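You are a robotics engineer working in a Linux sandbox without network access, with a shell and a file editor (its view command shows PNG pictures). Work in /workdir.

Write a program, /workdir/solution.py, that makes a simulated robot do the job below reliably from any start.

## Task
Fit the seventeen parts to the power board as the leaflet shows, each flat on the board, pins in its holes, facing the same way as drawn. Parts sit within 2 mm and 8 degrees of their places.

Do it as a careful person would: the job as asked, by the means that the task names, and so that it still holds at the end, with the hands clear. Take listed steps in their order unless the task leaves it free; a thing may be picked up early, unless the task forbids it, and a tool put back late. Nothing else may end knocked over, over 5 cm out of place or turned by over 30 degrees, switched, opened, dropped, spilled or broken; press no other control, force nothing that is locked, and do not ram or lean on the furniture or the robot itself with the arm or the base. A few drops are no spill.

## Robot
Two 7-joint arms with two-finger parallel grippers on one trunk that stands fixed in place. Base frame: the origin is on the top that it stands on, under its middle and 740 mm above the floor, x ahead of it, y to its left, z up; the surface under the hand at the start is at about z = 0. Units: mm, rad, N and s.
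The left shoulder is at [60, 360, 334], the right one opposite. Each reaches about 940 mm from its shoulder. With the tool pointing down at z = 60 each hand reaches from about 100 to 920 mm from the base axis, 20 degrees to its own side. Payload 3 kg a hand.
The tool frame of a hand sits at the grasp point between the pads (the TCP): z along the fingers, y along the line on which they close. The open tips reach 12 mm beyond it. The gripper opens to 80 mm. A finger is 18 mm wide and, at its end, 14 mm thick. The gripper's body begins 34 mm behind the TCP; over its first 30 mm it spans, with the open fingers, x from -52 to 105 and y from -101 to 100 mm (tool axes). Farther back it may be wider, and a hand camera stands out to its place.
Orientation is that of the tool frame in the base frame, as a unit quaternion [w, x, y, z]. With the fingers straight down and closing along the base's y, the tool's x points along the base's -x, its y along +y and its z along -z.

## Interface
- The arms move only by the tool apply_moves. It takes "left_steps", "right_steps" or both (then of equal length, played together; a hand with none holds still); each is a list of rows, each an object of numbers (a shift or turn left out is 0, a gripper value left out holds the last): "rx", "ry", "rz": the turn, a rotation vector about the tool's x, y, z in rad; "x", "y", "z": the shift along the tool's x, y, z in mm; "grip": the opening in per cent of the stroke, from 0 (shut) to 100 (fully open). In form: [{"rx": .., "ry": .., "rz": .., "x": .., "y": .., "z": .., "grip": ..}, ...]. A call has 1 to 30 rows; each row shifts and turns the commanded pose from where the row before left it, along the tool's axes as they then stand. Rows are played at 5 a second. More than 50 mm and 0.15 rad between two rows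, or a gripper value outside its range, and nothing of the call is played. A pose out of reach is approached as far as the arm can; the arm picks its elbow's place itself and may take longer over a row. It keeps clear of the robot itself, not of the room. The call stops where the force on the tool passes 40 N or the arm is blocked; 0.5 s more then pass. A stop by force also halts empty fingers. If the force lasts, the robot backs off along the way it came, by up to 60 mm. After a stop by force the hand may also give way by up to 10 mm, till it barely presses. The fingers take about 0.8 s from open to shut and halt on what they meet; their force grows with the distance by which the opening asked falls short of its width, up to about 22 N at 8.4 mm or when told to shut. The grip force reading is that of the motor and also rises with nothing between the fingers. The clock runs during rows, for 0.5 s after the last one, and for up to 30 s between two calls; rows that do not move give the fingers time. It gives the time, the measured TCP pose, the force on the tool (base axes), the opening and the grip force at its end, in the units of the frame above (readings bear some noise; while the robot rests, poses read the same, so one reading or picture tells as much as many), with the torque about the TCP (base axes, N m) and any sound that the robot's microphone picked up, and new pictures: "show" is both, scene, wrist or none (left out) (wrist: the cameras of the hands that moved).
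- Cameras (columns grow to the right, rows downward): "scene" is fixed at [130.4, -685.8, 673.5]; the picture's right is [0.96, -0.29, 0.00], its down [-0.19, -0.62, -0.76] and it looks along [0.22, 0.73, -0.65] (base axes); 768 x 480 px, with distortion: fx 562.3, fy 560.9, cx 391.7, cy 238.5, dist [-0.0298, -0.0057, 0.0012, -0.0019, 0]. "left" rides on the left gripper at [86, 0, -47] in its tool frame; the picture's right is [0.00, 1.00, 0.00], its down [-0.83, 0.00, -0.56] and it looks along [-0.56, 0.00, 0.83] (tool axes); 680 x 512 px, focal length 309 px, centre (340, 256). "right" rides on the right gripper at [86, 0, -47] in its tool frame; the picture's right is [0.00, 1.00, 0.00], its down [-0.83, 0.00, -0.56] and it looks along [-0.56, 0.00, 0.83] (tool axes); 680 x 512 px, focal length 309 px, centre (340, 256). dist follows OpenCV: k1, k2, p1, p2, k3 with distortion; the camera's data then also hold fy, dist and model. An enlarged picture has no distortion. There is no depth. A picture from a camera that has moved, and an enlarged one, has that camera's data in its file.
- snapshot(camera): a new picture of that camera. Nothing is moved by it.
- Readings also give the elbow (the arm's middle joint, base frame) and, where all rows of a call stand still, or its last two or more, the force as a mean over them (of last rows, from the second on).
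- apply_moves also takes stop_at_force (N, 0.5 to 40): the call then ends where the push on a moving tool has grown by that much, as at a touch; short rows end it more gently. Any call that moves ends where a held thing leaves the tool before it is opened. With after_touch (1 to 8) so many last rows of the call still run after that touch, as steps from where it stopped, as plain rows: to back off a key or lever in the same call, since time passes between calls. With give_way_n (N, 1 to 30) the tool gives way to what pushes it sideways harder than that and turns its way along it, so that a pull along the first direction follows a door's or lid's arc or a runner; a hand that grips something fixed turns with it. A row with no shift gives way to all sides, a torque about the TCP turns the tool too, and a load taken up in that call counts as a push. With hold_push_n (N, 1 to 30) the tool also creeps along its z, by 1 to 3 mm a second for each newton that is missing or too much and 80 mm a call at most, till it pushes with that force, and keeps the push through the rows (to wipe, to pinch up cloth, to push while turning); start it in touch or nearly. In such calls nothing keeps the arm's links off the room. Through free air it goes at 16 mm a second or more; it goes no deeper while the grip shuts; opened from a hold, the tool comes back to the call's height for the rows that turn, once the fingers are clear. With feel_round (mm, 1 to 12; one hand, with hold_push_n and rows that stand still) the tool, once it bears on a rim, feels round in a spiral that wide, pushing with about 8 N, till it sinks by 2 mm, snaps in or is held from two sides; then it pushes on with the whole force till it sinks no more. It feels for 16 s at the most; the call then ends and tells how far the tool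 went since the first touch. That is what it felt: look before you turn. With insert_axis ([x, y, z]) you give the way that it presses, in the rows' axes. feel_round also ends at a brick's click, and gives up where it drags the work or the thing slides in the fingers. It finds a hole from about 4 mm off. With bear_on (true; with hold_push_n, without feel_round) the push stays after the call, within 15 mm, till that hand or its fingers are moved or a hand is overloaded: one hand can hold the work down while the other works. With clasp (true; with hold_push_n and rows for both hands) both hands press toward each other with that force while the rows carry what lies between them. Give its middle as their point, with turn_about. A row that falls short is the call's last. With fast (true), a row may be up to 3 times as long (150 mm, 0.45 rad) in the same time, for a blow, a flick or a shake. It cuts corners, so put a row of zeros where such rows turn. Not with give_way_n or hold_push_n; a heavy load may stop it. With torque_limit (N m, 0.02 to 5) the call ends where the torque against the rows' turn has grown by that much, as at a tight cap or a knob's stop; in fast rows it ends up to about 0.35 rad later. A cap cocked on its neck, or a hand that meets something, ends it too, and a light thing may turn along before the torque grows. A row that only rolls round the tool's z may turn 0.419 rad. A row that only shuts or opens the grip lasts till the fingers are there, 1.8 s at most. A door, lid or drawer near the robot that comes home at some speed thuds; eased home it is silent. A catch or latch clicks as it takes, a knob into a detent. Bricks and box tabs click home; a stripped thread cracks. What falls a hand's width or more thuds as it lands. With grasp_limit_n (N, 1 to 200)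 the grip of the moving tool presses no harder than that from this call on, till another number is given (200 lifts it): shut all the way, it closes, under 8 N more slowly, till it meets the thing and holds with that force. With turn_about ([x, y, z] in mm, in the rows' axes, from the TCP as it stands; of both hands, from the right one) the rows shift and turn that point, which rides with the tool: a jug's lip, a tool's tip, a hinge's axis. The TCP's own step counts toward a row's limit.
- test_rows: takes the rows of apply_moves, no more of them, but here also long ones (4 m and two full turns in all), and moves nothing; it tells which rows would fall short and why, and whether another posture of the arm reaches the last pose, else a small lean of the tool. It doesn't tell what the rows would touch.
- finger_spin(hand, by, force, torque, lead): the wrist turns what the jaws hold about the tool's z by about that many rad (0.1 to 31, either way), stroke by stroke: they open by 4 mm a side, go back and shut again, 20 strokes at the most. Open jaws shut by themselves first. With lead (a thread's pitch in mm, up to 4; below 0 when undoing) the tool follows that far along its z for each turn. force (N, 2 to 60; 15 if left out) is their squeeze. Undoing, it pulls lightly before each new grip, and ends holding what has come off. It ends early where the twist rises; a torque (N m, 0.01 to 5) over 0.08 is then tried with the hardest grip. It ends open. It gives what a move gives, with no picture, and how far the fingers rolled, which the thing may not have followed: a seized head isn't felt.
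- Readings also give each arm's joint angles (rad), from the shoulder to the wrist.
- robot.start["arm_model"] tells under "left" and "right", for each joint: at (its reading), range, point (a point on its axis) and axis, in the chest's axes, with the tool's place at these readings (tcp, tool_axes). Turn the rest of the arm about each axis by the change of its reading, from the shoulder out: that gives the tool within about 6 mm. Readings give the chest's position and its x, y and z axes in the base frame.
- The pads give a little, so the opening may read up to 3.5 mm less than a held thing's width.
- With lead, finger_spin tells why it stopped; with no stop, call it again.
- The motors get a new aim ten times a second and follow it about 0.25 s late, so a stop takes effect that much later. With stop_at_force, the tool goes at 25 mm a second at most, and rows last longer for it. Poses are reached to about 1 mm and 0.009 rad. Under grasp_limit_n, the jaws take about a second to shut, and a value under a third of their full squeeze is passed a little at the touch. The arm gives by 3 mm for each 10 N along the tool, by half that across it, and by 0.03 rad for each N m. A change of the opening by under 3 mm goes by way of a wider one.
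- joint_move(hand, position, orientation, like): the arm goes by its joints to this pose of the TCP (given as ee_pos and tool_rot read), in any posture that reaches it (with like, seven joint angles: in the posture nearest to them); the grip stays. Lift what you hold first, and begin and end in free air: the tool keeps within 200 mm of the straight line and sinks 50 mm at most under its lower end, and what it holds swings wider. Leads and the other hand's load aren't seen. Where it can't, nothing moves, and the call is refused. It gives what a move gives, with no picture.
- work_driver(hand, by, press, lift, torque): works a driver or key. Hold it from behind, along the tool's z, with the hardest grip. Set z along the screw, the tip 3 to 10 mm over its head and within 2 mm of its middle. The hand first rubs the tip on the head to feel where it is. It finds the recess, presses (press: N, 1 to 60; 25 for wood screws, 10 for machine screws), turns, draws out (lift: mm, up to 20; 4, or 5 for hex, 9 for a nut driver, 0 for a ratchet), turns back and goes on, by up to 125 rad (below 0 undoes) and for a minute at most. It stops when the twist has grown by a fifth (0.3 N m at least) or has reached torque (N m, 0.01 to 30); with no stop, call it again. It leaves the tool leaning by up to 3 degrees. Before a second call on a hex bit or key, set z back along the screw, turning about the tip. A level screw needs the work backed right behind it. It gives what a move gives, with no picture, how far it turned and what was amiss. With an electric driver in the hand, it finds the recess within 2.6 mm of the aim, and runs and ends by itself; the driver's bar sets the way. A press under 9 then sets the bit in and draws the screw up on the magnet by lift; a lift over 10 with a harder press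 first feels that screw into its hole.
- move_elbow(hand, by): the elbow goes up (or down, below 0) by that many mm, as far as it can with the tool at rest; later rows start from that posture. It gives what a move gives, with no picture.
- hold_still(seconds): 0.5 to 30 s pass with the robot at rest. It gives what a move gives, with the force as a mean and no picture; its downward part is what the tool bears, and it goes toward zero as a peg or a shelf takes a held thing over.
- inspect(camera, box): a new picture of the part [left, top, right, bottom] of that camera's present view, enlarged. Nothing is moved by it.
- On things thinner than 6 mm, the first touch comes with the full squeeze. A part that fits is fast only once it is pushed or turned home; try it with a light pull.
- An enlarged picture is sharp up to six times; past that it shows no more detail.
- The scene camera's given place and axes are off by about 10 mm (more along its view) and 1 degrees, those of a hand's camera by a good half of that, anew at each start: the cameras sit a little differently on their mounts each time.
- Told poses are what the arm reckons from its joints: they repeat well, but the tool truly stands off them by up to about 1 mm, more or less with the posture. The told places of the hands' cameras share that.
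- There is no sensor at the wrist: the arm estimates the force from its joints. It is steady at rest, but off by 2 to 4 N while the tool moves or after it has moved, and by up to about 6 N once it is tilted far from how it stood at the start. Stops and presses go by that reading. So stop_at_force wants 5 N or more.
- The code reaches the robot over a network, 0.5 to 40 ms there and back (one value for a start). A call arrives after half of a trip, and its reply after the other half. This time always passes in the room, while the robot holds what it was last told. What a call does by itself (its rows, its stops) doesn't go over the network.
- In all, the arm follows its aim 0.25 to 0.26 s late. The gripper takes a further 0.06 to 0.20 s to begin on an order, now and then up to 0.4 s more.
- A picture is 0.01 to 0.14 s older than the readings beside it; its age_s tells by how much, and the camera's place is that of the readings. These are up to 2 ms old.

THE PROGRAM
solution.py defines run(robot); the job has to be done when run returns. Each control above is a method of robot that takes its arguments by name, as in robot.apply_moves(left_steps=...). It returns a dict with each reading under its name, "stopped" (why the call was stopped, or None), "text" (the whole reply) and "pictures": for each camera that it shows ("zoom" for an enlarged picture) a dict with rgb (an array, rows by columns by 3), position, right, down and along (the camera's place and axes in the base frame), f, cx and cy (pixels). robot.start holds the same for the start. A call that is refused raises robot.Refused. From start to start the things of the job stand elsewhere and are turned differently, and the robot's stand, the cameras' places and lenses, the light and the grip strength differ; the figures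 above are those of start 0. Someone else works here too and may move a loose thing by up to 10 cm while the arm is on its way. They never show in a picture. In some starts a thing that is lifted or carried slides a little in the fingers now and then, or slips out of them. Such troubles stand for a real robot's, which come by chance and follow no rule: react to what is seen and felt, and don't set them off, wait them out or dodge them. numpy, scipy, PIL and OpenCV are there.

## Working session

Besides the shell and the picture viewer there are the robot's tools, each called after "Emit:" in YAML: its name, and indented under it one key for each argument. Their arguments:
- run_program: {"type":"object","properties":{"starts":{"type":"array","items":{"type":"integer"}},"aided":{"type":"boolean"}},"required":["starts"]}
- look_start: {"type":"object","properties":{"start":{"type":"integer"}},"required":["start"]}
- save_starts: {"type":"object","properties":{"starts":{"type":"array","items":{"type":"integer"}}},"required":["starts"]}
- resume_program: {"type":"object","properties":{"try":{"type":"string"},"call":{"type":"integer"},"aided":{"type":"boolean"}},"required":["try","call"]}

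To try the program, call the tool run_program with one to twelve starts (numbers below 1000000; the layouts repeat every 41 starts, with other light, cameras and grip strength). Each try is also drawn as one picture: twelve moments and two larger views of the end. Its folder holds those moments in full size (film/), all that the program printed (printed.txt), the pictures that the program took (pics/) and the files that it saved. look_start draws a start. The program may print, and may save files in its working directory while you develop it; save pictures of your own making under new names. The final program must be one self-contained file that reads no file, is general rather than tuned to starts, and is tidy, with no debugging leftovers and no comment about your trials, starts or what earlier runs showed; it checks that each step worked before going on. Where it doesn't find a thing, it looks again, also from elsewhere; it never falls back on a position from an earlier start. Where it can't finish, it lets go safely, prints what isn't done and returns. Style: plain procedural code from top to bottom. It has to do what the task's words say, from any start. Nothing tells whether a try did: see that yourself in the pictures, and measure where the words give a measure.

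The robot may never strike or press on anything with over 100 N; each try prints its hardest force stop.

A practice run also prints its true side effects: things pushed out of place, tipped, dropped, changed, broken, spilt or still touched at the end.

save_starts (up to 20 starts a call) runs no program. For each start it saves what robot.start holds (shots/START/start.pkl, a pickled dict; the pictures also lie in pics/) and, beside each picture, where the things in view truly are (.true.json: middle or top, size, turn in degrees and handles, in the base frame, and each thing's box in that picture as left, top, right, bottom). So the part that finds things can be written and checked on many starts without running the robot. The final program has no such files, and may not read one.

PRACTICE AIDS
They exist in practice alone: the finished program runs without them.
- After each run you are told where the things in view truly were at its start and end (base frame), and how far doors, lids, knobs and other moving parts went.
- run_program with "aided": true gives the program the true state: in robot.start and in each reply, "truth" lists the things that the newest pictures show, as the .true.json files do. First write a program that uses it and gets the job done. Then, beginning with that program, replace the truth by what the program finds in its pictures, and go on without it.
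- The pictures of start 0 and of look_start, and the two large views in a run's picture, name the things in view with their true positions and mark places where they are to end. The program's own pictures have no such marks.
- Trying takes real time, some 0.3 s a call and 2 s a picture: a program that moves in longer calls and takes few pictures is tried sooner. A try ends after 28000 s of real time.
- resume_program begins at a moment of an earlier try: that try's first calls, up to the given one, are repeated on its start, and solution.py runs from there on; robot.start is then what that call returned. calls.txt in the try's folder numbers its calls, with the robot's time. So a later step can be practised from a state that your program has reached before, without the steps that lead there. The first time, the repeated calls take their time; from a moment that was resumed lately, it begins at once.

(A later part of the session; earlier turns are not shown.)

```bash
cd /workdir; wc -l src/*; cat src/00_head.py src/10_geom.py src/20_arm.py
```

```text
   58 src/00_head.py
   92 src/10_geom.py
  290 src/20_arm.py
  164 src/30_models.py
  338 src/40_vision.py
  203 src/50_look.py
  127 src/55_find.py
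  319 src/60_plan.py
  242 src/70_handle.py
   43 src/80_run.py
 1876 total
"""Fits the seventeen parts to the power board in the leaflet's order.

The hand cameras find the board, the foam pads, the leaflet and the parts by matching small solid models to the
pictures. A part that does not stand on its pins is first stood up on a foam pad. It is then lined up over its holes
by sight, pressed home and checked. Lengths are in mm, angles in rad, and a pose is a 4 x 4 matrix in the base frame.
"""
import functools
import itertools
from types import SimpleNamespace

import cv2
import numpy as np
from scipy.optimize import least_squares
from scipy.spatial import ConvexHull
from scipy.spatial.transform import Rotation

DEGREE = np.pi / 180
HANDS = ("left", "right")
SIDE = {"left": 1, "right": -1}

# The leaflet's steps: the kind of part and its place on the board. A fitted part's axes are those of the board.
STEPS = [
    [("buzzer", 58, 0), ("white socket", 95, -29), ("red socket", 95, -58)],
    [("terminal block", -92, -52), ("terminal block", -16, -52), ("terminal block", -54, -52)],
    [("relay", -92, -3), ("relay", -54, -3), ("relay", -16, -3)],
    [("choke", 22, -3), ("film capacitor", 22, -48), ("film capacitor", 54, -48)],
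    [("transformer", 22, 46), ("can capacitor", 97, 9), ("can capacitor", 75, 49)],
    [("heat sink", -88, 48), ("heat sink", -34, 48)],
]
PLACES = [place for step in STEPS for place in step]
# The places for which each of the two foam pads has holes.
KITS = [
    [("heat sink", -47.1, 52.4), ("heat sink", 4.9, 52.4), ("transformer", 54.8, 50.4), ("relay", -51.2, 0.4),
     ("relay", -9.2, 0.4), ("relay", 32.8, 0.4), *[("terminal block", x, -51.6) for x in (-49.3, -4.3, 40.7)]],
    [("can capacitor", -48.4, 50.4), ("can capacitor", 1.6, 50.4), ("choke", 49.6, 50.4), ("buzzer", 39.6, 0.4),
     ("film capacitor", -50.4, 0.4), ("film capacitor", -10.4, 0.4), ("white socket", -40.3, -51.6),
     ("red socket", 14.7, -51.6)],
]
PINS = {
    "buzzer": [(-5, 0), (5, 0)],
    "white socket": [(-8, 0), (8, 0)],
    "red socket": [(-4, 0), (4, 0)],
    "terminal block": [(-7.5, 0), (7.5, 0)],
    "relay": [(0, -11), (-3.75, 11), (3.75, 11)],
    "choke": [(-7.5, -5), (7.5, -5), (-7.5, 5), (7.5, 5)],
    "film capacitor": [(0, -11), (0, 11)],
    "transformer": [(-12, -9), (12, -9), (-6, 9), (6, 9)],
    "can capacitor": [(0, -5), (0, 5)],
    "heat sink": [(-12.5, 0), (12.5, 0)],
}
PIN_LENGTH = 4.5
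BOARD_TOP = 24.0
FOAM_TOP = 18.0

# What the program knows at present: filled in by run().
cell = SimpleNamespace()


# ---------------------------------------------------------------- geometry

def frame(place=(0, 0, 0), turn=(0, 0, 0)):
    """Poses from places and rotation vectors."""
    place, turn = np.broadcast_arrays(np.asarray(place, float), np.asarray(turn, float))
    poses = np.zeros(place.shape[:-1] + (4, 4))
    poses[..., :3, :3] = Rotation.from_rotvec(turn.reshape(-1, 3).copy()).as_matrix().reshape(place.shape + (3,))
    poses[..., :3, 3] = place
    poses[..., 3, 3] = 1
    return poses


def spin(axis, angles):
    """Turns about the x (0), y (1) or z (2) axis."""
    return frame(turn=np.multiply.outer(angles, np.eye(3)[axis]))


def inverse(poses):
    return np.linalg.inv(poses)


def apply(poses, points):
    """The points, given in the axes of each pose, in the outer axes."""
    points = np.asarray(points)
    if points.ndim == 1:
        return poses[..., :3, :3] @ points + poses[..., :3, 3]
    return points @ poses[..., :3, :3].swapaxes(-1, -2) + poses[..., None, :3, 3]


def length(vectors):
    return np.linalg.norm(vectors, axis=-1)


def unit(vectors):
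    return vectors / np.maximum(length(vectors), 1e-9)[..., None]


def turn_of(pose):
    return Rotation.from_matrix(pose[..., :3, :3]).as_rotvec()


def apart(first, second):
    """The distance and the angle between poses."""
    trace = (first[..., :3, :3] * second[..., :3, :3]).sum((-1, -2))
    return length(first[..., :3, 3] - second[..., :3, 3]), np.arccos(np.clip((trace - 1) / 2, -1, 1))


def grid(*values):
    """Every combination of the given values, one in a row."""
    return np.array(list(itertools.product(*values)), float)


def box(xs, ys, zs, pose=np.eye(4), margin=0.0):
    """A box that spans the given ranges in the axes of the pose and is rounded outward by the margin."""
    spans = np.array([xs, ys, zs], float)
    return pose @ frame(spans.mean(1)), np.abs(spans[:, 1] - spans[:, 0]) / 2, margin


def stacked(boxes):
    return [np.array(column) for column in zip(*boxes)]


def point_gaps(points, boxes):
    """The distance from each point to each box."""
    poses, halves, margins = stacked(boxes)
    into = inverse(poses)
    beyond = [np.maximum(np.abs(points @ into[:, axis, :3].T + into[:, axis, 3]) - halves[:, axis], 0) for axis in range(3)]
    return np.sqrt(sum(np.square(beyond))) - margins


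def box_gaps(poses, riders, boxes, far=30.0):
    """For each pose, the least gap between the boxes that ride with it and each of the fixed boxes."""
    own, own_halves, own_margins = stacked(riders)
    fixed, halves, margins = stacked(boxes)
    moved = poses[:, None] @ own
    rough = point_gaps(moved[..., :3, 3].reshape(-1, 3), boxes).reshape(len(poses), len(riders), len(boxes))
    at, rider, other = np.nonzero(rough - (length(own_halves) + own_margins)[:, None] < far)
    relative = inverse(fixed)[other] @ moved[at, rider]
    spans = halves[other] + np.einsum("nij,nj->ni", np.abs(relative[:, :3, :3]), own_halves[rider])
    near = (np.abs(relative[:, :3, 3]) - spans).max(1) - margins[other] - own_margins[rider] < far
    at, rider, other, relative = at[near], rider[near], other[near], relative[near]
    turned = relative[:, :3, :3].swapaxes(1, 2)
    plain = np.broadcast_to(np.eye(3), turned.shape)
    crossed = unit(np.cross(plain[:, :, None], turned[:, None]).reshape(-1, 9, 3) + 1e-7)
    axes = np.concatenate([plain, turned, crossed], 1)
    spans = np.abs(axes) @ halves[other, :, None] + np.abs(axes @ relative[:, :3, :3]) @ own_halves[rider, :, None]
    parted = (np.abs(axes @ relative[:, :3, 3:]) - spans).max((1, 2), initial=-np.inf)
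    gaps = np.full((len(poses), len(boxes)), far)
    np.minimum.at(gaps, (at, other), parted - margins[other] - own_margins[rider])
    return gaps


# ---------------------------------------------------------------- the arms

# For each joint, its place in the axes of the link before it and the axis that it turns about.
CHAIN = [((0, 0, 0), 2), ((0, 0, 0), 1), ((0, 0, 316), 2), ((82.5, 0, 0), 1), ((-82.5, 0, 384), 2), ((0, 0, 0), 1),
         ((-88, 0, 207.1), 2)]
JOINT_LOW = np.array([-2.862, -1.728, -2.862, 0.105, -2.862, -0.576, -3.648])
JOINT_HIGH = np.array([2.862, 1.728, 2.862, 3.037, 2.862, 3.124, 2.077])
PARKED = np.array([-0.7, -0.6, 0.0, 2.1, 0.0, 1.64, -0.7])
POSTURES = np.array([[0.0, -0.2, 0.0, 2.3, 0.0, 1.0, 0.0], [-0.85, -1.0, 1.5, 2.6, 1.2, 1.2, 0.0],
                     [0.85, -1.0, -1.5, 2.6, -1.2, 1.2, 0.0], [0.0, 0.45, 0.0, 2.75, 2.4, -0.25, 0.0],
                     [0.0, 0.45, 0.0, 2.75, -2.4, -0.25, 0.0]])
# Balls round the right arm, whose mirror image the left one is: the link, the place in its axes and the radius.
ARM_BALLS = np.array([(2, 0, 0, -45, 68), (3, 0, 55, 0, 62), (3, 0, -55, 0, 62), (3, -60, 0, 60, 75),
                      (4, 0, 0, -260, 62), (4, 0, 0, -190, 65), (4, 0, 60, -120, 50), (4, 0, 85, -55, 45),
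                      (4, 0, 75, 0, 58), (4, 0, 0, 0, 58), (5, -88, 0, -25, 56), (5, -88, 0, 35, 50)], float)
FINGERS_DOWN = np.diag([-1.0, 1.0, -1.0, 1.0])
CAMERA_MOUNT = frame((86, 0, -48), Rotation.from_euler("xyz", (-34.2, 0, 90), degrees=True).as_rotvec())
FULL_OPENING = 80.0
PAD_HALF_WIDTH, PAD_BACK, PAD_TIP = 9.0, -7.0, 12.0


def joint_senses(hand):
    return np.array([-SIDE[hand] if axis == 2 else 1 for _, axis in CHAIN])


def links(hand, joints):
    """The poses of the seven links; the last one is the tool's."""
    angles = np.asarray(joints, float) * joint_senses(hand)
    pose, poses = frame((60, 360 * SIDE[hand], 334)), []
    for index, (place, axis) in enumerate(CHAIN):
        one, two = (axis + 1) % 3, (axis + 2) % 3
        step = np.zeros(angles.shape[:-1] + (4, 4))
        step[..., one, one] = step[..., two, two] = np.cos(angles[..., index])
        step[..., two, one] = np.sin(angles[..., index])
        step[..., one, two] = -step[..., two, one]
        step[..., axis, axis] = step[..., 3, 3] = 1
        step[..., :3, 3] = place
        pose = pose @ step
        poses.append(pose)
    return np.stack(poses, -3)


def joint_room(joints):
    return np.minimum(joints - JOINT_LOW, JOINT_HIGH - joints)


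def solve_joints(hand, goals, joints, rounds=24):
    """Joint angles for the tool poses, found from the given ones and kept off their limits, and which are good."""
    joints = np.array(np.broadcast_to(joints, (len(goals), 7)), float)
    middle = (JOINT_LOW + JOINT_HIGH) / 2
    for left in range(rounds, 0, -1):
        poses = links(hand, joints)
        tip = poses[:, 6]
        axes = np.stack([poses[:, i, :3, axis] for i, (_, axis) in enumerate(CHAIN)], 1) * joint_senses(hand)[:, None]
        rates = np.concatenate([np.cross(axes, tip[:, None, :3, 3] - poses[:, :, :3, 3]) / 300, axes], 2)
        error = np.hstack([(goals - tip)[:, :3, 3] / 300, turn_of(goals[:, :3, :3] @ tip[:, :3, :3].swapaxes(1, 2))])
        nearness = np.maximum(0.45 - joint_room(joints), 0)
        ease = np.sign(middle - joints) * nearness * (left > 4)
        wanted = error - np.einsum("nji,nj->ni", rates, ease)
        normal = rates.swapaxes(1, 2) @ rates + 0.002 * np.eye(6)
        change = ease + (rates @ np.linalg.solve(normal, wanted[..., None]))[..., 0]
        joints += change / np.maximum(np.abs(change).max(1, keepdims=True) / 0.5, 1)
        joints = (joints - middle + np.pi) % (2 * np.pi) - np.pi + middle
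    return joints, (length(error) < 0.004) & (joint_room(joints).min(1) > 0.07)


def first_guesses(hand, goals, before):
    """For each tool pose, the joint angles before it and those with the elbow up or aside and the wrist turned over."""
    offset = goals[:, :2, 3] - (60, 360 * SIDE[hand])
    guesses = np.repeat(POSTURES[None], len(goals), 0)
    guesses[..., 0] -= SIDE[hand] * np.arctan2(offset[:, 1], offset[:, 0])[:, None]
    rest = inverse(links(hand, guesses)[..., 6, :, :]) @ goals[:, None]
    guesses[..., 6] = -SIDE[hand] * np.arctan2(rest[..., 1, 0] - rest[..., 0, 1], rest[..., 0, 0] + rest[..., 1, 1])
    return np.concatenate([np.broadcast_to(before, (len(goals), 1, 7)), guesses], 1)


def finger_boxes(opening, width=None):
    """Boxes round both fingers in the tool's axes, over their way from the opening to the width."""
    outer, inner = opening / 2, (opening if width is None else width) / 2
    boxes = []
    for side in spin(2, [0, np.pi]):
        slant = side @ frame((0, outer + 12.8, -14.7), (36 * DEGREE, 0, 0))
        boxes += [box((-PAD_HALF_WIDTH, PAD_HALF_WIDTH), (inner, outer + 14.3), (PAD_BACK, PAD_TIP), side),
                  box((-10, 10), (-6, 6), (-12, 8), slant, 0.5),
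                  box((-11, 11), (outer + 10.5, outer + 25.5), (-35, -22), side, 1.0)]
    return boxes


def hand_boxes(opening, width=None):
    """Boxes round the fingers, the gripper's body and the camera in the tool's axes."""
    stalk = frame((91.5, 0, -66.5), (0, -34 * DEGREE, 0))
    return finger_boxes(opening, width) + [
        box((-18, 18), (-103, 103), (-62, -35.5), margin=4.0), box((-30, 30), (-103, 103), (-105, -55), margin=5.0),
        box((-52, -30), (-16, 16), (-82, -44.5), margin=2.5), box((-75, 12), (-12.5, 12.5), (-12, 12), stalk, 2.5),
        box((-25, 25), (-75, 75), (-140, -120), margin=25.0)]


def arm_gaps(hand, joints, boxes):
    """The least gap between the arm's links and the boxes, for each set of joint angles."""
    poses = links(hand, joints)[:, ARM_BALLS[:, 0].astype(int)]
    centres = (poses[..., :3, :3] @ (ARM_BALLS[:, 1:4] * (1, -SIDE[hand], 1))[..., None])[..., 0] + poses[..., :3, 3]
    return (point_gaps(centres, boxes).min(-1) - ARM_BALLS[:, 4]).min(-1)


def furniture():
    """Boxes round the table, the wall behind it, the stand between the arms and the arms' own feet."""
    boxes = [box((-400, 1200), (-1500, 1500), (-100, 0)), box((cell.wall, 1200), (-1500, 1500), (0, 2000)),
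             box((-30, 30), (-30, 30), (0, 28), margin=22.0), box((-110, 73), (-27, 27), (90, 108), margin=3.0),
             box((-15, 15), (-15, 15), (0, 1500), margin=12.0)]
    for hand in HANDS:
        foot = frame((60, 360 * SIDE[hand], 0))
        boxes += [box((-80, 0), (-4, 4), (0, 40), foot, 74.0), box((-150, -20), (-95, 95), (0, 25), foot),
                  box((0, 0), (0, 0), (0, 334), foot, 66.0), box((0, 0), (0, 0), (300, 350), foot, 128.0)]
    return boxes


def all_but(part):
    return [thing for thing in cell.fixtures + cell.parts if thing is not part]


def obstacles(part=None):
    """Boxes round all that is known to be there, but for the given part."""
    return furniture() + cell.unknown + [(thing.pose @ pose, half, margin + thing.doubt)
                                         for thing in all_but(part) for pose, half, margin in BOUNDS[thing.kind]]


def postures(hand, goals, boxes, before=None):
    """For each tool pose, the best joint angles that keep the arm clear, and their cost; infinite where none do."""
    before = joints_of(hand) if before is None else before
    guesses = first_guesses(hand, goals, before)
    joints, good = solve_joints(hand, np.repeat(goals, guesses.shape[1], 0), guesses.reshape(-1, 7))
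    gaps = arm_gaps(hand, joints, boxes)
    good &= (gaps > 15) & (joints[:, 3] > 0.65)
    costs = (0.5 * np.abs(joints - before).max(1) + 0.6 * np.abs(joints[:, 4]) + 4 * np.maximum(1.0 - joints[:, 3], 0)
             + 25 * (np.maximum(0.35 - joint_room(joints), 0) ** 2).sum(1)
             + 3 * np.maximum(np.abs(joints[:, [0, 2]]) - 1.5, 0).sum(1) + 0.1 * np.maximum(32 - gaps, 0))
    costs = np.where(good, costs, np.inf).reshape(len(goals), -1)
    for pose in cell.barred[hand]:
        distance, angle = apart(goals, pose)
        costs += 12 * np.exp(-(distance / 60) ** 2 - (angle / 0.6) ** 2)[:, None]
    other_foot = length(apply(goals, (0, 0, -60))[:, :2] - (60, -360 * SIDE[hand]))
    costs += np.maximum(270 - other_foot, 0)[:, None] / 8
    return joints.reshape(guesses.shape)[np.arange(len(goals)), costs.argmin(1)], costs.min(1)


# ---------------------------------------------------------------- moving

def tool(hand):
    """The tool's pose as it was last read."""
    w, x, y, z = cell.reading[hand + "_tool_rot"]
    return frame(cell.reading[hand + "_ee_pos"], Rotation.from_quat((x, y, z, w)).as_rotvec())


def joints_of(hand):
    return np.array(cell.reading[hand + "_joint angles"], float)


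def width_of(hand):
    return cell.reading[hand + "_grip_width"]


def settle(hand, goal):
    """Notes what the arm is now aiming at, and tells whether it got to the goal."""
    distance, angle = apart(tool(hand), goal)
    arrived = not cell.reading["stopped"] and distance < 4 and angle < 0.04
    cell.aim[hand] = goal if arrived else tool(hand)
    return arrived


def rows_between(start, goal, step):
    turn, shift = turn_of(inverse(start) @ goal), goal[:3, 3] - start[:3, 3]
    count = int(min(np.ceil(max(length(shift) / step, length(turn) / 0.12, 1)), 30))
    rows = []
    for index in range(count):
        axes = (start @ frame(turn=turn * index / count))[:3, :3]
        rows.append(dict(zip(("x", "y", "z", "rx", "ry", "rz"), (np.r_[shift @ axes, turn] / count).tolist())))
    return rows


def slide(hand, goal, step=35.0, **options):
    """Moves the tool in a straight line, and tells whether it got there."""
    cell.reading = cell.robot.apply_moves(**{hand + "_steps": rows_between(cell.aim[hand], goal, step)}, **options)
    return settle(hand, goal)


def set_grip(hand, opening):
    row = {"grip": float(np.clip(100 * opening / FULL_OPENING, 0, 100))}
    cell.reading = cell.robot.apply_moves(**{hand + "_steps": [row]})
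    settle(hand, cell.aim[hand])


def is_clear(hand, start, end):
    """Whether the arm, the hand and what it holds keep off everything on the straight way between two postures."""
    load = cell.load[hand]
    boxes, riders = obstacles(load), hand_boxes(width_of(hand))
    if load is not None:
        riders += [(load.in_hand @ pose, half, 4.0) for pose, half, _ in BOUNDS[load.kind]]
    swing = np.abs(end - start).max()
    share = np.linspace(0, 1, int(swing / 0.07) + 6)
    joints = start + share[:, None] * (end - start)
    gaps = np.minimum(box_gaps(links(hand, joints)[:, 6], riders, boxes).min(1), arm_gaps(hand, joints, boxes) + 8)
    needed = np.minimum(gaps[0] + 15 * swing * share, gaps[-1] + 15 * swing * (1 - share)) - 2
    return np.all(gaps > np.minimum(needed, 16))


def low_way(hand, end):
    """Postures a short way apart, in which the tool keeps near the straight line and no higher than it needs to."""
    start = joints_of(hand)
    first, last = links(hand, [start, end])[:, 6, :3, 3]
    share = np.linspace(0, 1, int(max(length(last - first) / 75, np.abs(end - start).max() / 0.6)) + 2)[:, None]
    joints, line = start + share * (end - start), first + share * (last - first)
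    for rise, bulge in itertools.product((0, 25, 50, 90, 150), (0, 0.5, 1)):
        goals = links(hand, joints)[:, 6]
        goals[:, :3, 3] = line + (goals[:, :3, 3] - line) * (bulge, bulge, 0) + (0, 0, rise)
        way, good = solve_joints(hand, goals, joints, 4)
        way = [start, *way, end] if rise else list(way)
        if good.all() and all(is_clear(hand, *leg) for leg in zip(way, way[1:])):
            return way[1:]
    return None


def find_way(hand, end):
    """Postures to pass, so that the hand and what it holds get to the end without touching anything."""
    start = joints_of(hand)
    ends = np.array([start, end] * 2)
    raised = frame([(0, 0, 70)] * 2 + [(0, 0, 200)] * 2) @ links(hand, ends)[:, 6]
    lifted, good = solve_joints(hand, raised, ends)
    headings = [np.clip(posture[0] + 0.6 * posture[2], -1.2, 0.9) for posture in (start, end)] + [0.0]
    high = [np.r_[heading, -0.45, 0, 2.15, 0, 1.45, roll] for heading in headings for roll in (start[6], end[6])]
    nodes = [start, end, *lifted[good], *high]
    routes = [(0, *via, 1) for count in range(5) for via in itertools.permutations(range(2, len(nodes)), count)]
    times = np.abs(np.array(nodes)[:, None] - nodes).max(2) + 0.5
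    clear = {}
    for route in sorted(routes, key=lambda route: sum(times[leg] for leg in zip(route, route[1:]))):
        legs = list(zip(route, route[1:]))
        for leg in legs:
            if leg not in clear and all(clear.get(other, True) for other in legs):
                clear[leg] = is_clear(hand, nodes[leg[0]], nodes[leg[1]])
        if all(clear.get(leg) for leg in legs):
            return [nodes[index] for index in route[1:]]
    return None


def swing_to(hand, end):
    """Goes straight to a posture by the joints, in stages where the tool would stray far from a straight line."""
    share = np.linspace(0, 1, 9)[:, None]
    joints = joints_of(hand) + share * (end - joints_of(hand))
    poses = links(hand, joints)[:, 6]
    path = poses[:, :3, 3]
    strays = length(path - path[0] - share * (path[-1] - path[0])).max() > 160
    if not strays and path[:, 2].min() > min(path[0, 2], path[-1, 2]) - 35:
        x, y, z, w = Rotation.from_matrix(poses[-1, :3, :3]).as_quat().tolist()
        try:
            cell.reading = cell.robot.joint_move(hand=hand, position=path[-1].tolist(), orientation=[w, x, y, z],
                                                 like=end.tolist())
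            return settle(hand, poses[-1])
        except cell.robot.Refused:
            if np.abs(end - joints[0]).max() < 0.7:
                return False
    return swing_to(hand, joints[4]) and swing_to(hand, end)


def travel(hand, end):
    """Takes the arm to a posture through free air, low and slowly if it holds a part; tells whether it got there."""
    way = cell.load[hand] and low_way(hand, end) or find_way(hand, end)
    if way and all(swing_to(hand, posture) for posture in way):
        return True
    if not cell.reading["stopped"]:
        cell.barred[hand].append(links(hand, end)[6])
    return False


def park(hand):
    return apart(tool(hand), links(hand, PARKED)[6])[0] < 10 or travel(hand, PARKED)


def go(hand, end):
    """Takes the other arm out of the way and this one to a posture."""
    return park(HANDS[1 - HANDS.index(hand)]) and travel(hand, end)


def draw_back(hand):
    """Lifts the hand over all that stands on the table and brings it in toward its shoulder."""
    goal = cell.aim[hand].copy()
    goal[2, 3] = max(goal[2, 3], 430)
    slide(hand, goal)
    outward = np.r_[goal[:2, 3] - (60, 360 * SIDE[hand]), 0]
    slide(hand, frame(unit(outward) * 400 - outward) @ goal)
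```

```bash
cd /workdir; cat src/60_plan.py
```

```text
# ---------------------------------------------------------------- planning a move of a part

def faces(axis, xs, ys, zs):
    """A pair of faces for the fingers, across that axis of a box: their pose (y closes) and their half sizes."""
    pose, half, _ = box(xs, ys, zs)
    turn = [spin(2, np.pi / 2), np.eye(4), spin(0, np.pi / 2)][axis]
    return pose @ turn, np.abs(half @ turn[:3, :3])


def outer_faces(kind, axis):
    width, depth, height = SIZES[kind]
    depth = 5 if kind in ROUND_KINDS and axis == 0 else depth
    return faces(axis, (-width / 2, width / 2), (-depth / 2, depth / 2), (-PIN_LENGTH * (axis == 2), height))


GRIPS = {kind: [outer_faces(kind, axis) for axis in ((0,) if kind in ROUND_KINDS else (0, 1))] for kind in PINS}
GRIPS["choke"] = [faces(0, (-11.5, 11.5), (-6, 6), (10, 19)), faces(1, (-9, 9), (-6.5, 6.5), (8, 24))]
GRIPS["transformer"] = [faces(0, (-17.3, 17.3), (-6, 6), (7, 31)), faces(1, (-10, 10), (-12.7, 12.7), (10, 27))]
GRIPS["heat sink"][1:] = [faces(1, (8 * side, 17.5 * side), (-6.9, 6.9), (0, 37.8)) for side in (1, -1)]
FACE_POINTS = grid(np.linspace(-0.85, 0.85, 7), [0], np.linspace(-0.85, 0.85, 7))
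PAD_CORNERS = grid((-PAD_HALF_WIDTH, PAD_HALF_WIDTH), [0], [PAD_TIP])
STEADY_KINDS = ("buzzer", "choke", "transformer")
MOVE_COST = 7.0
HOVER = 36.0
SET_DOWN_TILTS = (-34 * DEGREE, 48 * DEGREE)


def moves_left(up):
    """How many moves a part may still need if its own z axis points up by that much: standing, lying or on its head."""
    return 1 if up > 0.75 else 2 if up > -0.75 else 3


def seat_of(hand, place):
    """The pose in which a part sits rightly at its place, as that arm reckons."""
    return cell.boards[hand].pose @ frame((*place[1:], 0))


def open_places():
    return [place for place in PLACES if not any(part.place == place for part in cell.parts)]


def board_targets(hand, place):
    """The seats at a place on the board: two for a part that looks the same after a half turn."""
    board = SimpleNamespace(kind="board", pose=cell.boards[hand].pose, holes=holes_for(open_places()))
    return [SimpleNamespace(plate=board, seat=seat_of(hand, place) @ turn, cost=0.0)
            for turn in spin(2, [0.0] if place[0] in POLAR_KINDS else [0, np.pi])]


def way_out(pose):
    """The most upward direction in which the fingers slide off what is between them."""
    return unit(np.eye(3)[2] - pose[2, 1] * pose[:3, 1])


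def raised(pose, height):
    return frame(way_out(pose) * height) @ pose


def crowding(poses, opening, width, boxes):
    """A cost for how near the hand comes to the boxes in each pose; infinite where it would touch."""
    riders = hand_boxes(opening, width)
    fingers, body = box_gaps(poses, riders[:6], boxes, 4.0), box_gaps(poses, riders[6:], boxes, 9.0)
    costs = 0.06 * ((4 - fingers) ** 2).sum(1) + 0.025 * ((9 - body) ** 2).sum(1)
    return np.where((fingers.min(1) > 0.3) & (body.min(1) > 1.5), costs, np.inf)


def setback_costs(part, poses):
    """A cost for tool poses like those in which work on the part has already failed."""
    costs = np.zeros(len(poses))
    for distance, angle in (apart(poses, failed) for failed in part.setbacks):
        costs += 3 * np.exp(-(angle / 0.4) ** 2 - (distance / 30) ** 2)
    return costs


def onward_costs(kind, stands, place, boxes):
    """What it costs to take a part that stands in each of these poses from above, and on to its place."""
    costs = []
    for turn, hand in itertools.product(range(4), HANDS):
        grasp = frame((0, 0, SIZES[kind][2] + 3), (0, 0, turn * np.pi / 2)) @ FINGERS_DOWN
        width = SIZES[kind][1 - turn % 2]
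        goals = np.array([*stands, *([target.seat for target in board_targets(hand, place)] if place else [])]) @ grasp
        own = crowding(goals, width + 5, width, boxes) + 0.5 * postures(hand, goals, boxes, PARKED)[1]
        costs.append(own[:len(stands)] + (min(own[len(stands):].min(), 10) if place else 0))
    return np.min(costs, 0)


def foam_targets(part, place, boxes):
    """The free seats in which the part's pins fit holes of the foam, each with the cost of going on from there."""
    pins, targets = cell.models[part.kind].tips * (1, 1, 0), []
    for pad in cell.fixtures[1:3]:
        for one, two in itertools.permutations(pad.holes, 2):
            if abs(length(two - one) - length(pins[1] - pins[0])) < 1.1:
                yaw = np.arctan2(*(two - one)[1::-1]) - np.arctan2(*(pins[1] - pins[0])[1::-1])
                pose = frame((one + two) / 2, (0, 0, yaw)) @ frame(-(pins[0] + pins[1]) / 2)
                misfit = length(apply(pose, pins)[:, None] - pad.holes).min(1).max()
                free = box_gaps((pad.pose @ pose @ frame((0, 0, 6)))[None], BOUNDS[part.kind], boxes).min() > 4
                if misfit < 0.55 and free:
                    targets.append(SimpleNamespace(plate=pad, seat=pad.pose @ pose, cost=MOVE_COST + 10 * misfit ** 2))
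    onward = onward_costs(part.kind, [target.seat for target in targets], place, boxes) if targets else []
    for target, cost in zip(targets, onward):
        target.cost += max(cost - 1.5, 0)
    return [target for target in targets if target.cost < np.inf]


def ways_to_hold(part, cants):
    """The ways to turn the tool to a pair of the part's faces; in some, the closing fingers turn the part a little."""
    kind, level = part.kind, levelled(part.kind, part.pose)
    grips = [(*grip, 0.0) for grip in GRIPS[kind]] + [(*outer_faces(kind, 2), 3.0)]
    squared = [part.pose] + [level] * bool(apart(level, part.pose)[1] > 0.1)
    if kind in ROUND_KINDS:
        rolls = spin(2, np.arctan2(-part.pose[2, 0], part.pose[2, 1]) + np.radians(np.arange(0, 180, 20)))
        grips[:1] = [(roll @ grips[0][0], *grips[0][1:]) for roll in rolls]
    if kind not in ROUND_KINDS or abs(level[2, 2]) < 0.5:
        # In a gap beside the board or a pad, the fingers only have room along its edge.
        edge = level[:2, np.abs(level[2, :3]).argmin()]
        skews = [(np.arctan2(*plate.pose[1::-1, 0]) - np.arctan2(*edge[::-1]) + np.pi / 4) % (np.pi / 2) - np.pi / 4
                 for plate in cell.fixtures[:3] if gap_to(middle_of(part), [plate]) < 25]
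        skews += [-0.5, -0.25, 0.25, 0.5] + [np.mean(skews or 0)] * (len(skews) > 1)
        squared += list(nudged(kind, level, np.outer(skews, np.eye(6)[5])))
    turns = (spin(2, [0, np.pi])[:, None] @ spin(1, np.radians(np.arange(0, 360, 3.75)))).reshape(-1, 4, 4)
    body = apply(part.pose, np.vstack([cell.models[kind].body, cell.models[kind].tips]))
    ways = []
    for (face, half, cost), held, cant in itertools.product(grips, squared, cants):
        held = nudged(kind, held, np.r_[0, 0, 0, cant * unit(np.cross((held @ face)[:3, 1], (0, 0, 1)))])
        skew, picks = apart(held, part.pose)[1], held @ face @ turns
        across = (body - picks[0, :3, 3]) @ picks[0, :3, 1]
        slope = abs(picks[0, 2, 1])
        fine = skew < 0.01 and slope < 0.3 and abs(level[2, 2]) < 0.5
        usable = (picks[:, 2, 2] < -0.42) & (slope < 0.6) & (np.arange(len(turns)) % (1 if fine else 3) == 0)
        ways += [SimpleNamespace(held=held, grasp=face @ turn, width=2 * half[1], span=2 * np.abs(across).max(),
                                 patch=(FACE_POINTS * half) @ turn[:3, :3], area=4 * half[0] * half[2], holds=None,
                                 cost=cost + 5 * skew + 2 * slope + 1.5 * (1 + pick[2, 2]))
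                 for turn, pick in zip(turns[usable], picks[usable])]
    return ways


def holds_of(part, way, boxes):
    """The grasps, slid over the faces, that hold well and stay clear: their poses, costs and offsets from the middle."""
    if way.holds is None:
        pick = way.held @ way.grasp
        shifts, out = grid(np.arange(-12, 12.1, 2), [0], np.arange(-28, 7, 2)), way_out(pick)
        tips = apply(pick, PAD_CORNERS)[:, 2].min() - abs(pick[2, 1]) * (way.span / 2 + 17) + shifts @ pick[2, :3]
        rises = np.maximum(ground_at(middle_of(part))[0] + 1.5 - tips, 0) / out[2]
        shifts = (shifts + np.outer(rises, out @ pick[:3, :3]))[rises < 2]
        patch, grasps = way.patch - shifts[:, None], way.grasp @ frame(shifts)
        along = np.minimum(PAD_TIP - patch[..., 2], patch[..., 2] - PAD_BACK)
        touch = np.clip(np.minimum(PAD_HALF_WIDTH - np.abs(patch[..., 0]), along) / 2.5, 0, 1) + 1e-6
        area = touch.mean(1) * way.area
        levers = apply(way.grasp, touch @ way.patch / touch.sum(1)[:, None]) - MIDDLES[part.kind]
        costs = np.where(area > min(14, 0.2 * way.area), 30 / area + 0.03 * length(levers), np.inf)
        for height in (40, 0, 18):
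            usable = np.isfinite(costs)
            own = crowding(frame(out * height) @ way.held @ grasps[usable], way.span + 4.5, way.width, boxes)
            costs[usable] += np.where(np.isfinite(own) & (height > 0), 0, own)
        way.holds = [values[np.isfinite(costs)] for values in (grasps, costs, levers)]
    return way.holds


def leaned(kind, grasps, leans):
    """The tool poses, in a seat's axes, that put the pins in while the part still leans about the closing line."""
    tips = frame((0, 0, -PIN_LENGTH))
    turns = tips @ frame(turn=grasps[..., :3, 1] * np.asarray(leans)[..., None]) @ inverse(tips)
    turns[..., 2, 3] -= apply(turns, cell.models[kind].body)[..., 2].min(-1)
    return turns @ grasps


def leans_for(kind, grasp):
    """The leans with which a part that is held so may go into holes, so that the tool tilts less, and their costs."""
    tilt = np.arctan2(grasp[2, 0], -grasp[2, 2])
    leans = -np.sign(tilt) * np.radians(np.arange(0, 16, 3) if abs(tilt) > 24 * DEGREE else [0])
    gapes = np.abs(np.sin(leans)) * (grasp[1::-1, 1] ** 2 @ SIZES[kind][:2]) / 2
    costs = 2.5 * np.abs(tilt + leans) + 3 * abs(grasp[2, 1]) + 0.8 * gapes + 0.6 * gapes ** 2
    usable = (gapes < 1.55) & (np.abs(tilt + leans - 8 * DEGREE) < 55 * DEGREE) & (abs(grasp[2, 1]) < 0.3)
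    return leans[usable], costs[usable]


def end_in_holes(hand, part, way, boxes, targets):
    """The best plan that ends with the part's pins in the holes of one of the targets."""
    (grasps, costs, levers), (leans, lean_costs) = holds_of(part, way, boxes), leans_for(part.kind, way.grasp)
    if not len(grasps) or not targets:
        return None
    local = leaned(part.kind, way.grasp, leans) @ inverse(way.grasp) @ grasps[:, None]
    goals = np.array([target.seat for target in targets])[:, None, None] @ local
    joints, efforts = postures(hand, goals[:, costs.argmin(), len(leans) // 2], boxes, way.joints)
    efforts = 0.5 * efforts + setback_costs(part, goals[:, costs.argmin(), 0]) + [target.cost for target in targets]
    efforts += apart(goals[:, 0, 0], way.held)[0] / 400
    costs = (2 * costs + 0.12 * length(levers[:, :2]))[:, None] + lean_costs
    costs = efforts[:, None, None] + costs + 0.2 * np.maximum(4 - apply(local, PAD_CORNERS)[..., 2].min(-1), 0)
    best = SimpleNamespace(way=way, cost=np.inf)
    for batch in np.split(np.argsort(costs, None)[:np.isfinite(costs).sum()], [20, 100, 300, 700, 1500])[:-1]:
        at = np.unravel_index(batch, costs.shape)
        if len(batch) and costs[at][0] + 0.8 < best.cost:
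            totals = costs[at] + crowding(goals[at], way.width + 4, way.width, boxes)
            target, grasp, lean = np.array(at)[:, totals.argmin()]
            if totals.min() < best.cost:
                best = SimpleNamespace(way=way, cost=totals.min(), grasp=grasps[grasp], target=targets[target],
                                       lean=leans[lean], release=goals[target, grasp, lean], joints=joints[target])
    return best if best.cost < np.inf else None


def rests_for(kind, grasp):
    """The ways to lay a part that is held so on the foam: which side is up, how the tool tilts, and the cost."""
    rests = []
    tilt = np.arctan2(*-grasp[np.abs(grasp[:3, 1]).argmin() if abs(grasp[2, 1]) > 0.5 else 2, [0, 2]])
    for tilt in (np.arange(4) * np.pi / 2 - tilt + np.pi) % (2 * np.pi) - np.pi:
        ahead, across, down = (grasp @ spin(1, -tilt))[:3, :3].T
        base, breadth, height = np.abs([ahead, across, down]) ** 2 @ SIZES[kind]
        standing = down[2] < -0.5
        lean = abs(tilt - np.clip(tilt, *SET_DOWN_TILTS)) / (0.25 if standing else np.arctan2(base, height))
        cost = MOVE_COST * moves_left(-down[2]) + 6 * lean ** 2 + (3 if standing else 0.3 * height / min(base, breadth))
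        if lean < 0.7 and (kind in STEADY_KINDS or not standing):
            rests.append(SimpleNamespace(up=-down, tilt=np.clip(tilt, *SET_DOWN_TILTS), cost=cost))
    return rests


def release_poses(kind, grasps, tilt):
    """The tool poses that lay a part down at the origin, and how far it then still has to sink."""
    poses = np.tile(FINGERS_DOWN @ spin(1, tilt), (len(grasps), 1, 1))
    parts = poses @ inverse(grasps)
    bottoms = apply(parts, np.vstack([cell.models[kind].body, cell.models[kind].tips]))[..., 2].min(1)
    lowest = np.minimum(bottoms, apply(poses[0], PAD_CORNERS)[:, 2].min() - 1.0)
    poses[:, :3, 3] = -np.c_[apply(parts, MIDDLES[kind])[:, :2], lowest]
    return poses, bottoms - lowest


def end_on_foam(hand, part, way, boxes, rest):
    """The best plan that ends with the part resting so on the foam; its spot is chosen later."""
    grasps, costs, _ = holds_of(part, way, boxes)
    if not len(grasps):
        return None
    releases, sinks = release_poses(part.kind, grasps, rest.tilt)
    costs = costs + np.where(sinks < 4, 0.25 * sinks + 0.08 * sinks ** 2, np.inf)
    plan = SimpleNamespace(way=way, cost=rest.cost + costs.min(), grasp=grasps[costs.argmin()], target=None, rest=rest,
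                           release=releases[costs.argmin()])
    return plan if plan.cost < np.inf else None


def find_spot(hand, part, plan, boxes):
    """Puts the plan's release on the foam where the part can well be picked up again; tells whether there is room."""
    lying, width = plan.release @ inverse(plan.grasp), plan.way.width
    onward = lying[:3, 2 if abs(lying[2, 2]) < 0.5 else 1]
    again = frame((0, 0, 17), (0, 0, np.arctan2(onward[1], onward[0]))) @ FINGERS_DOWN
    again, flatter = again @ spin(1, np.radians((45, 57)) * (lying[2, 2] < 0.5))
    choices = grid(range(-60, 61, 20), range(-60, 61, 20), [0], [0], [0], np.radians(range(0, 360, 30)))
    spots = np.concatenate([pad.pose @ frame(choices[:, :3], choices[:, 3:]) for pad in cell.fixtures[1:3]])
    room = point_gaps(spots[:, :3, 3] + (0, 0, 8), [own for own in boxes if own[0][2, 3] > 15]).min(1)
    room -= length(SIZES[part.kind]) / 2
    shift, turn = apart(spots @ plan.release, plan.way.held @ plan.grasp)
    costs = shift / 300 + 0.3 * turn + np.maximum(45 - room, 0) / 12 + setback_costs(part, spots @ plan.release)
    costs += np.maximum(400 - length(spots[:, :2, 3] - (60, 360 * SIDE[hand])), 0) / 100
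    for batch in np.split(np.argsort(costs + 100 * (room < 12))[:(room >= 12).sum()], [150, 400]):
        totals = costs[batch] + sum(crowding(spots[batch] @ pose, plan.way.span + 12, width, boxes)
                                    for pose in (plan.release, again))
        totals += 0.5 * np.minimum(crowding(spots[batch] @ flatter, width + 6, width, boxes), 4)
        chosen = np.argsort(totals)[:min(np.isfinite(totals).sum(), 40)]
        if len(chosen):
            joints, efforts = postures(hand, spots[batch[chosen]] @ plan.release, boxes, plan.way.joints)
            efforts += np.min([postures(taker, spots[batch[chosen]] @ again, boxes, PARKED)[1] for taker in HANDS], 0)
            best = np.argmin(totals[chosen] + efforts)
            if np.isfinite(efforts[best]):
                plan.release, plan.joints = spots[batch[chosen[best]]] @ plan.release, joints[best]
                return True
    return False


def in_reach(hand, plan, boxes):
    """Whether the arm can come down from above to the plan's end, and to its grasp if that is still to be taken."""
    stops = [(plan.release, plan.joints)] + [(plan.way.held @ plan.grasp, plan.way.joints)] * (not cell.load[hand])
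    return all(postures(hand, np.array([pose, raised(pose, HOVER)]), boxes, joints)[1].max() < 20 for pose, joints in stops)


def best_plan(hand, part, place, ways, boxes):
    """The best of the ways with its end: at the place if there is one and that works, else on the foam."""
    ends, plans = [], []
    on_foam = functools.cache(lambda: foam_targets(part, place, boxes))
    for way in ways:
        least = way.cost + leans_for(part.kind, way.grasp)[1].min(initial=np.inf)
        # A standing buzzer's turn shows only by its pins, and the camera sees those only from low down.
        if least < np.inf and (part.kind != "buzzer" or way.held[2, 2] < 0.75 or way.grasp[2, 0] < -0.33):
            ends += [(least, way, "board")] * bool(place) + [(least + MOVE_COST, way, "holes")]
        ends += [(way.cost + rest.cost, way, rest) for rest in rests_for(part.kind, way.grasp)]
    for least, way, end in sorted(ends, key=lambda end: end[0]) + [(np.inf, None, None)]:
        while plans and plans[0].cost < least + 2.0:
            best = plans.pop(0)
            if (best.target or find_spot(hand, part, best, boxes)) and in_reach(hand, best, boxes):
                return best
        if end in ("board", "holes"):
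            plan = end_in_holes(hand, part, way, boxes, board_targets(hand, place) if end == "board" else on_foam())
        else:
            plan = end and end_on_foam(hand, part, way, boxes, end)
        if plan:
            plan.cost += way.cost
            plans = sorted(plans + [plan], key=lambda plan: plan.cost)
    return None


def plan_move(hand, part, place):
    """The best next move of a loose part with that hand; the hand is canted sideways only if nothing else works."""
    boxes = obstacles(part)
    for cants in ([0.0], [-0.14, 0.14], [-0.28, 0.28]):
        ways = ways_to_hold(part, cants)
        picks = np.array([frame((0, 0, 8)) @ way.held @ way.grasp for way in ways])
        joints, efforts = postures(hand, picks, boxes)
        for way, own, cost in zip(ways, joints, 0.5 * efforts + setback_costs(part, picks)):
            way.joints, way.cost = own, way.cost + cost
        plan = best_plan(hand, part, place, [way for way in ways if way.cost < np.inf], boxes)
        if plan:
            return plan
    return None


def plan_end(hand, place):
    """The best end for the move of the part that the hand holds, as it really sits in the fingers."""
    part = cell.load[hand]
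    grasp, width = inverse(part.in_hand), width_of(hand) + 0.5
    way = SimpleNamespace(held=part.pose, grasp=grasp, width=width, span=width, cost=0.0, joints=joints_of(hand),
                          holds=(grasp[None], np.zeros(1), np.zeros((1, 3))))
    return best_plan(hand, part, place, [way], [(pose, half, margin - 0.6) for pose, half, margin in obstacles(part)])
```

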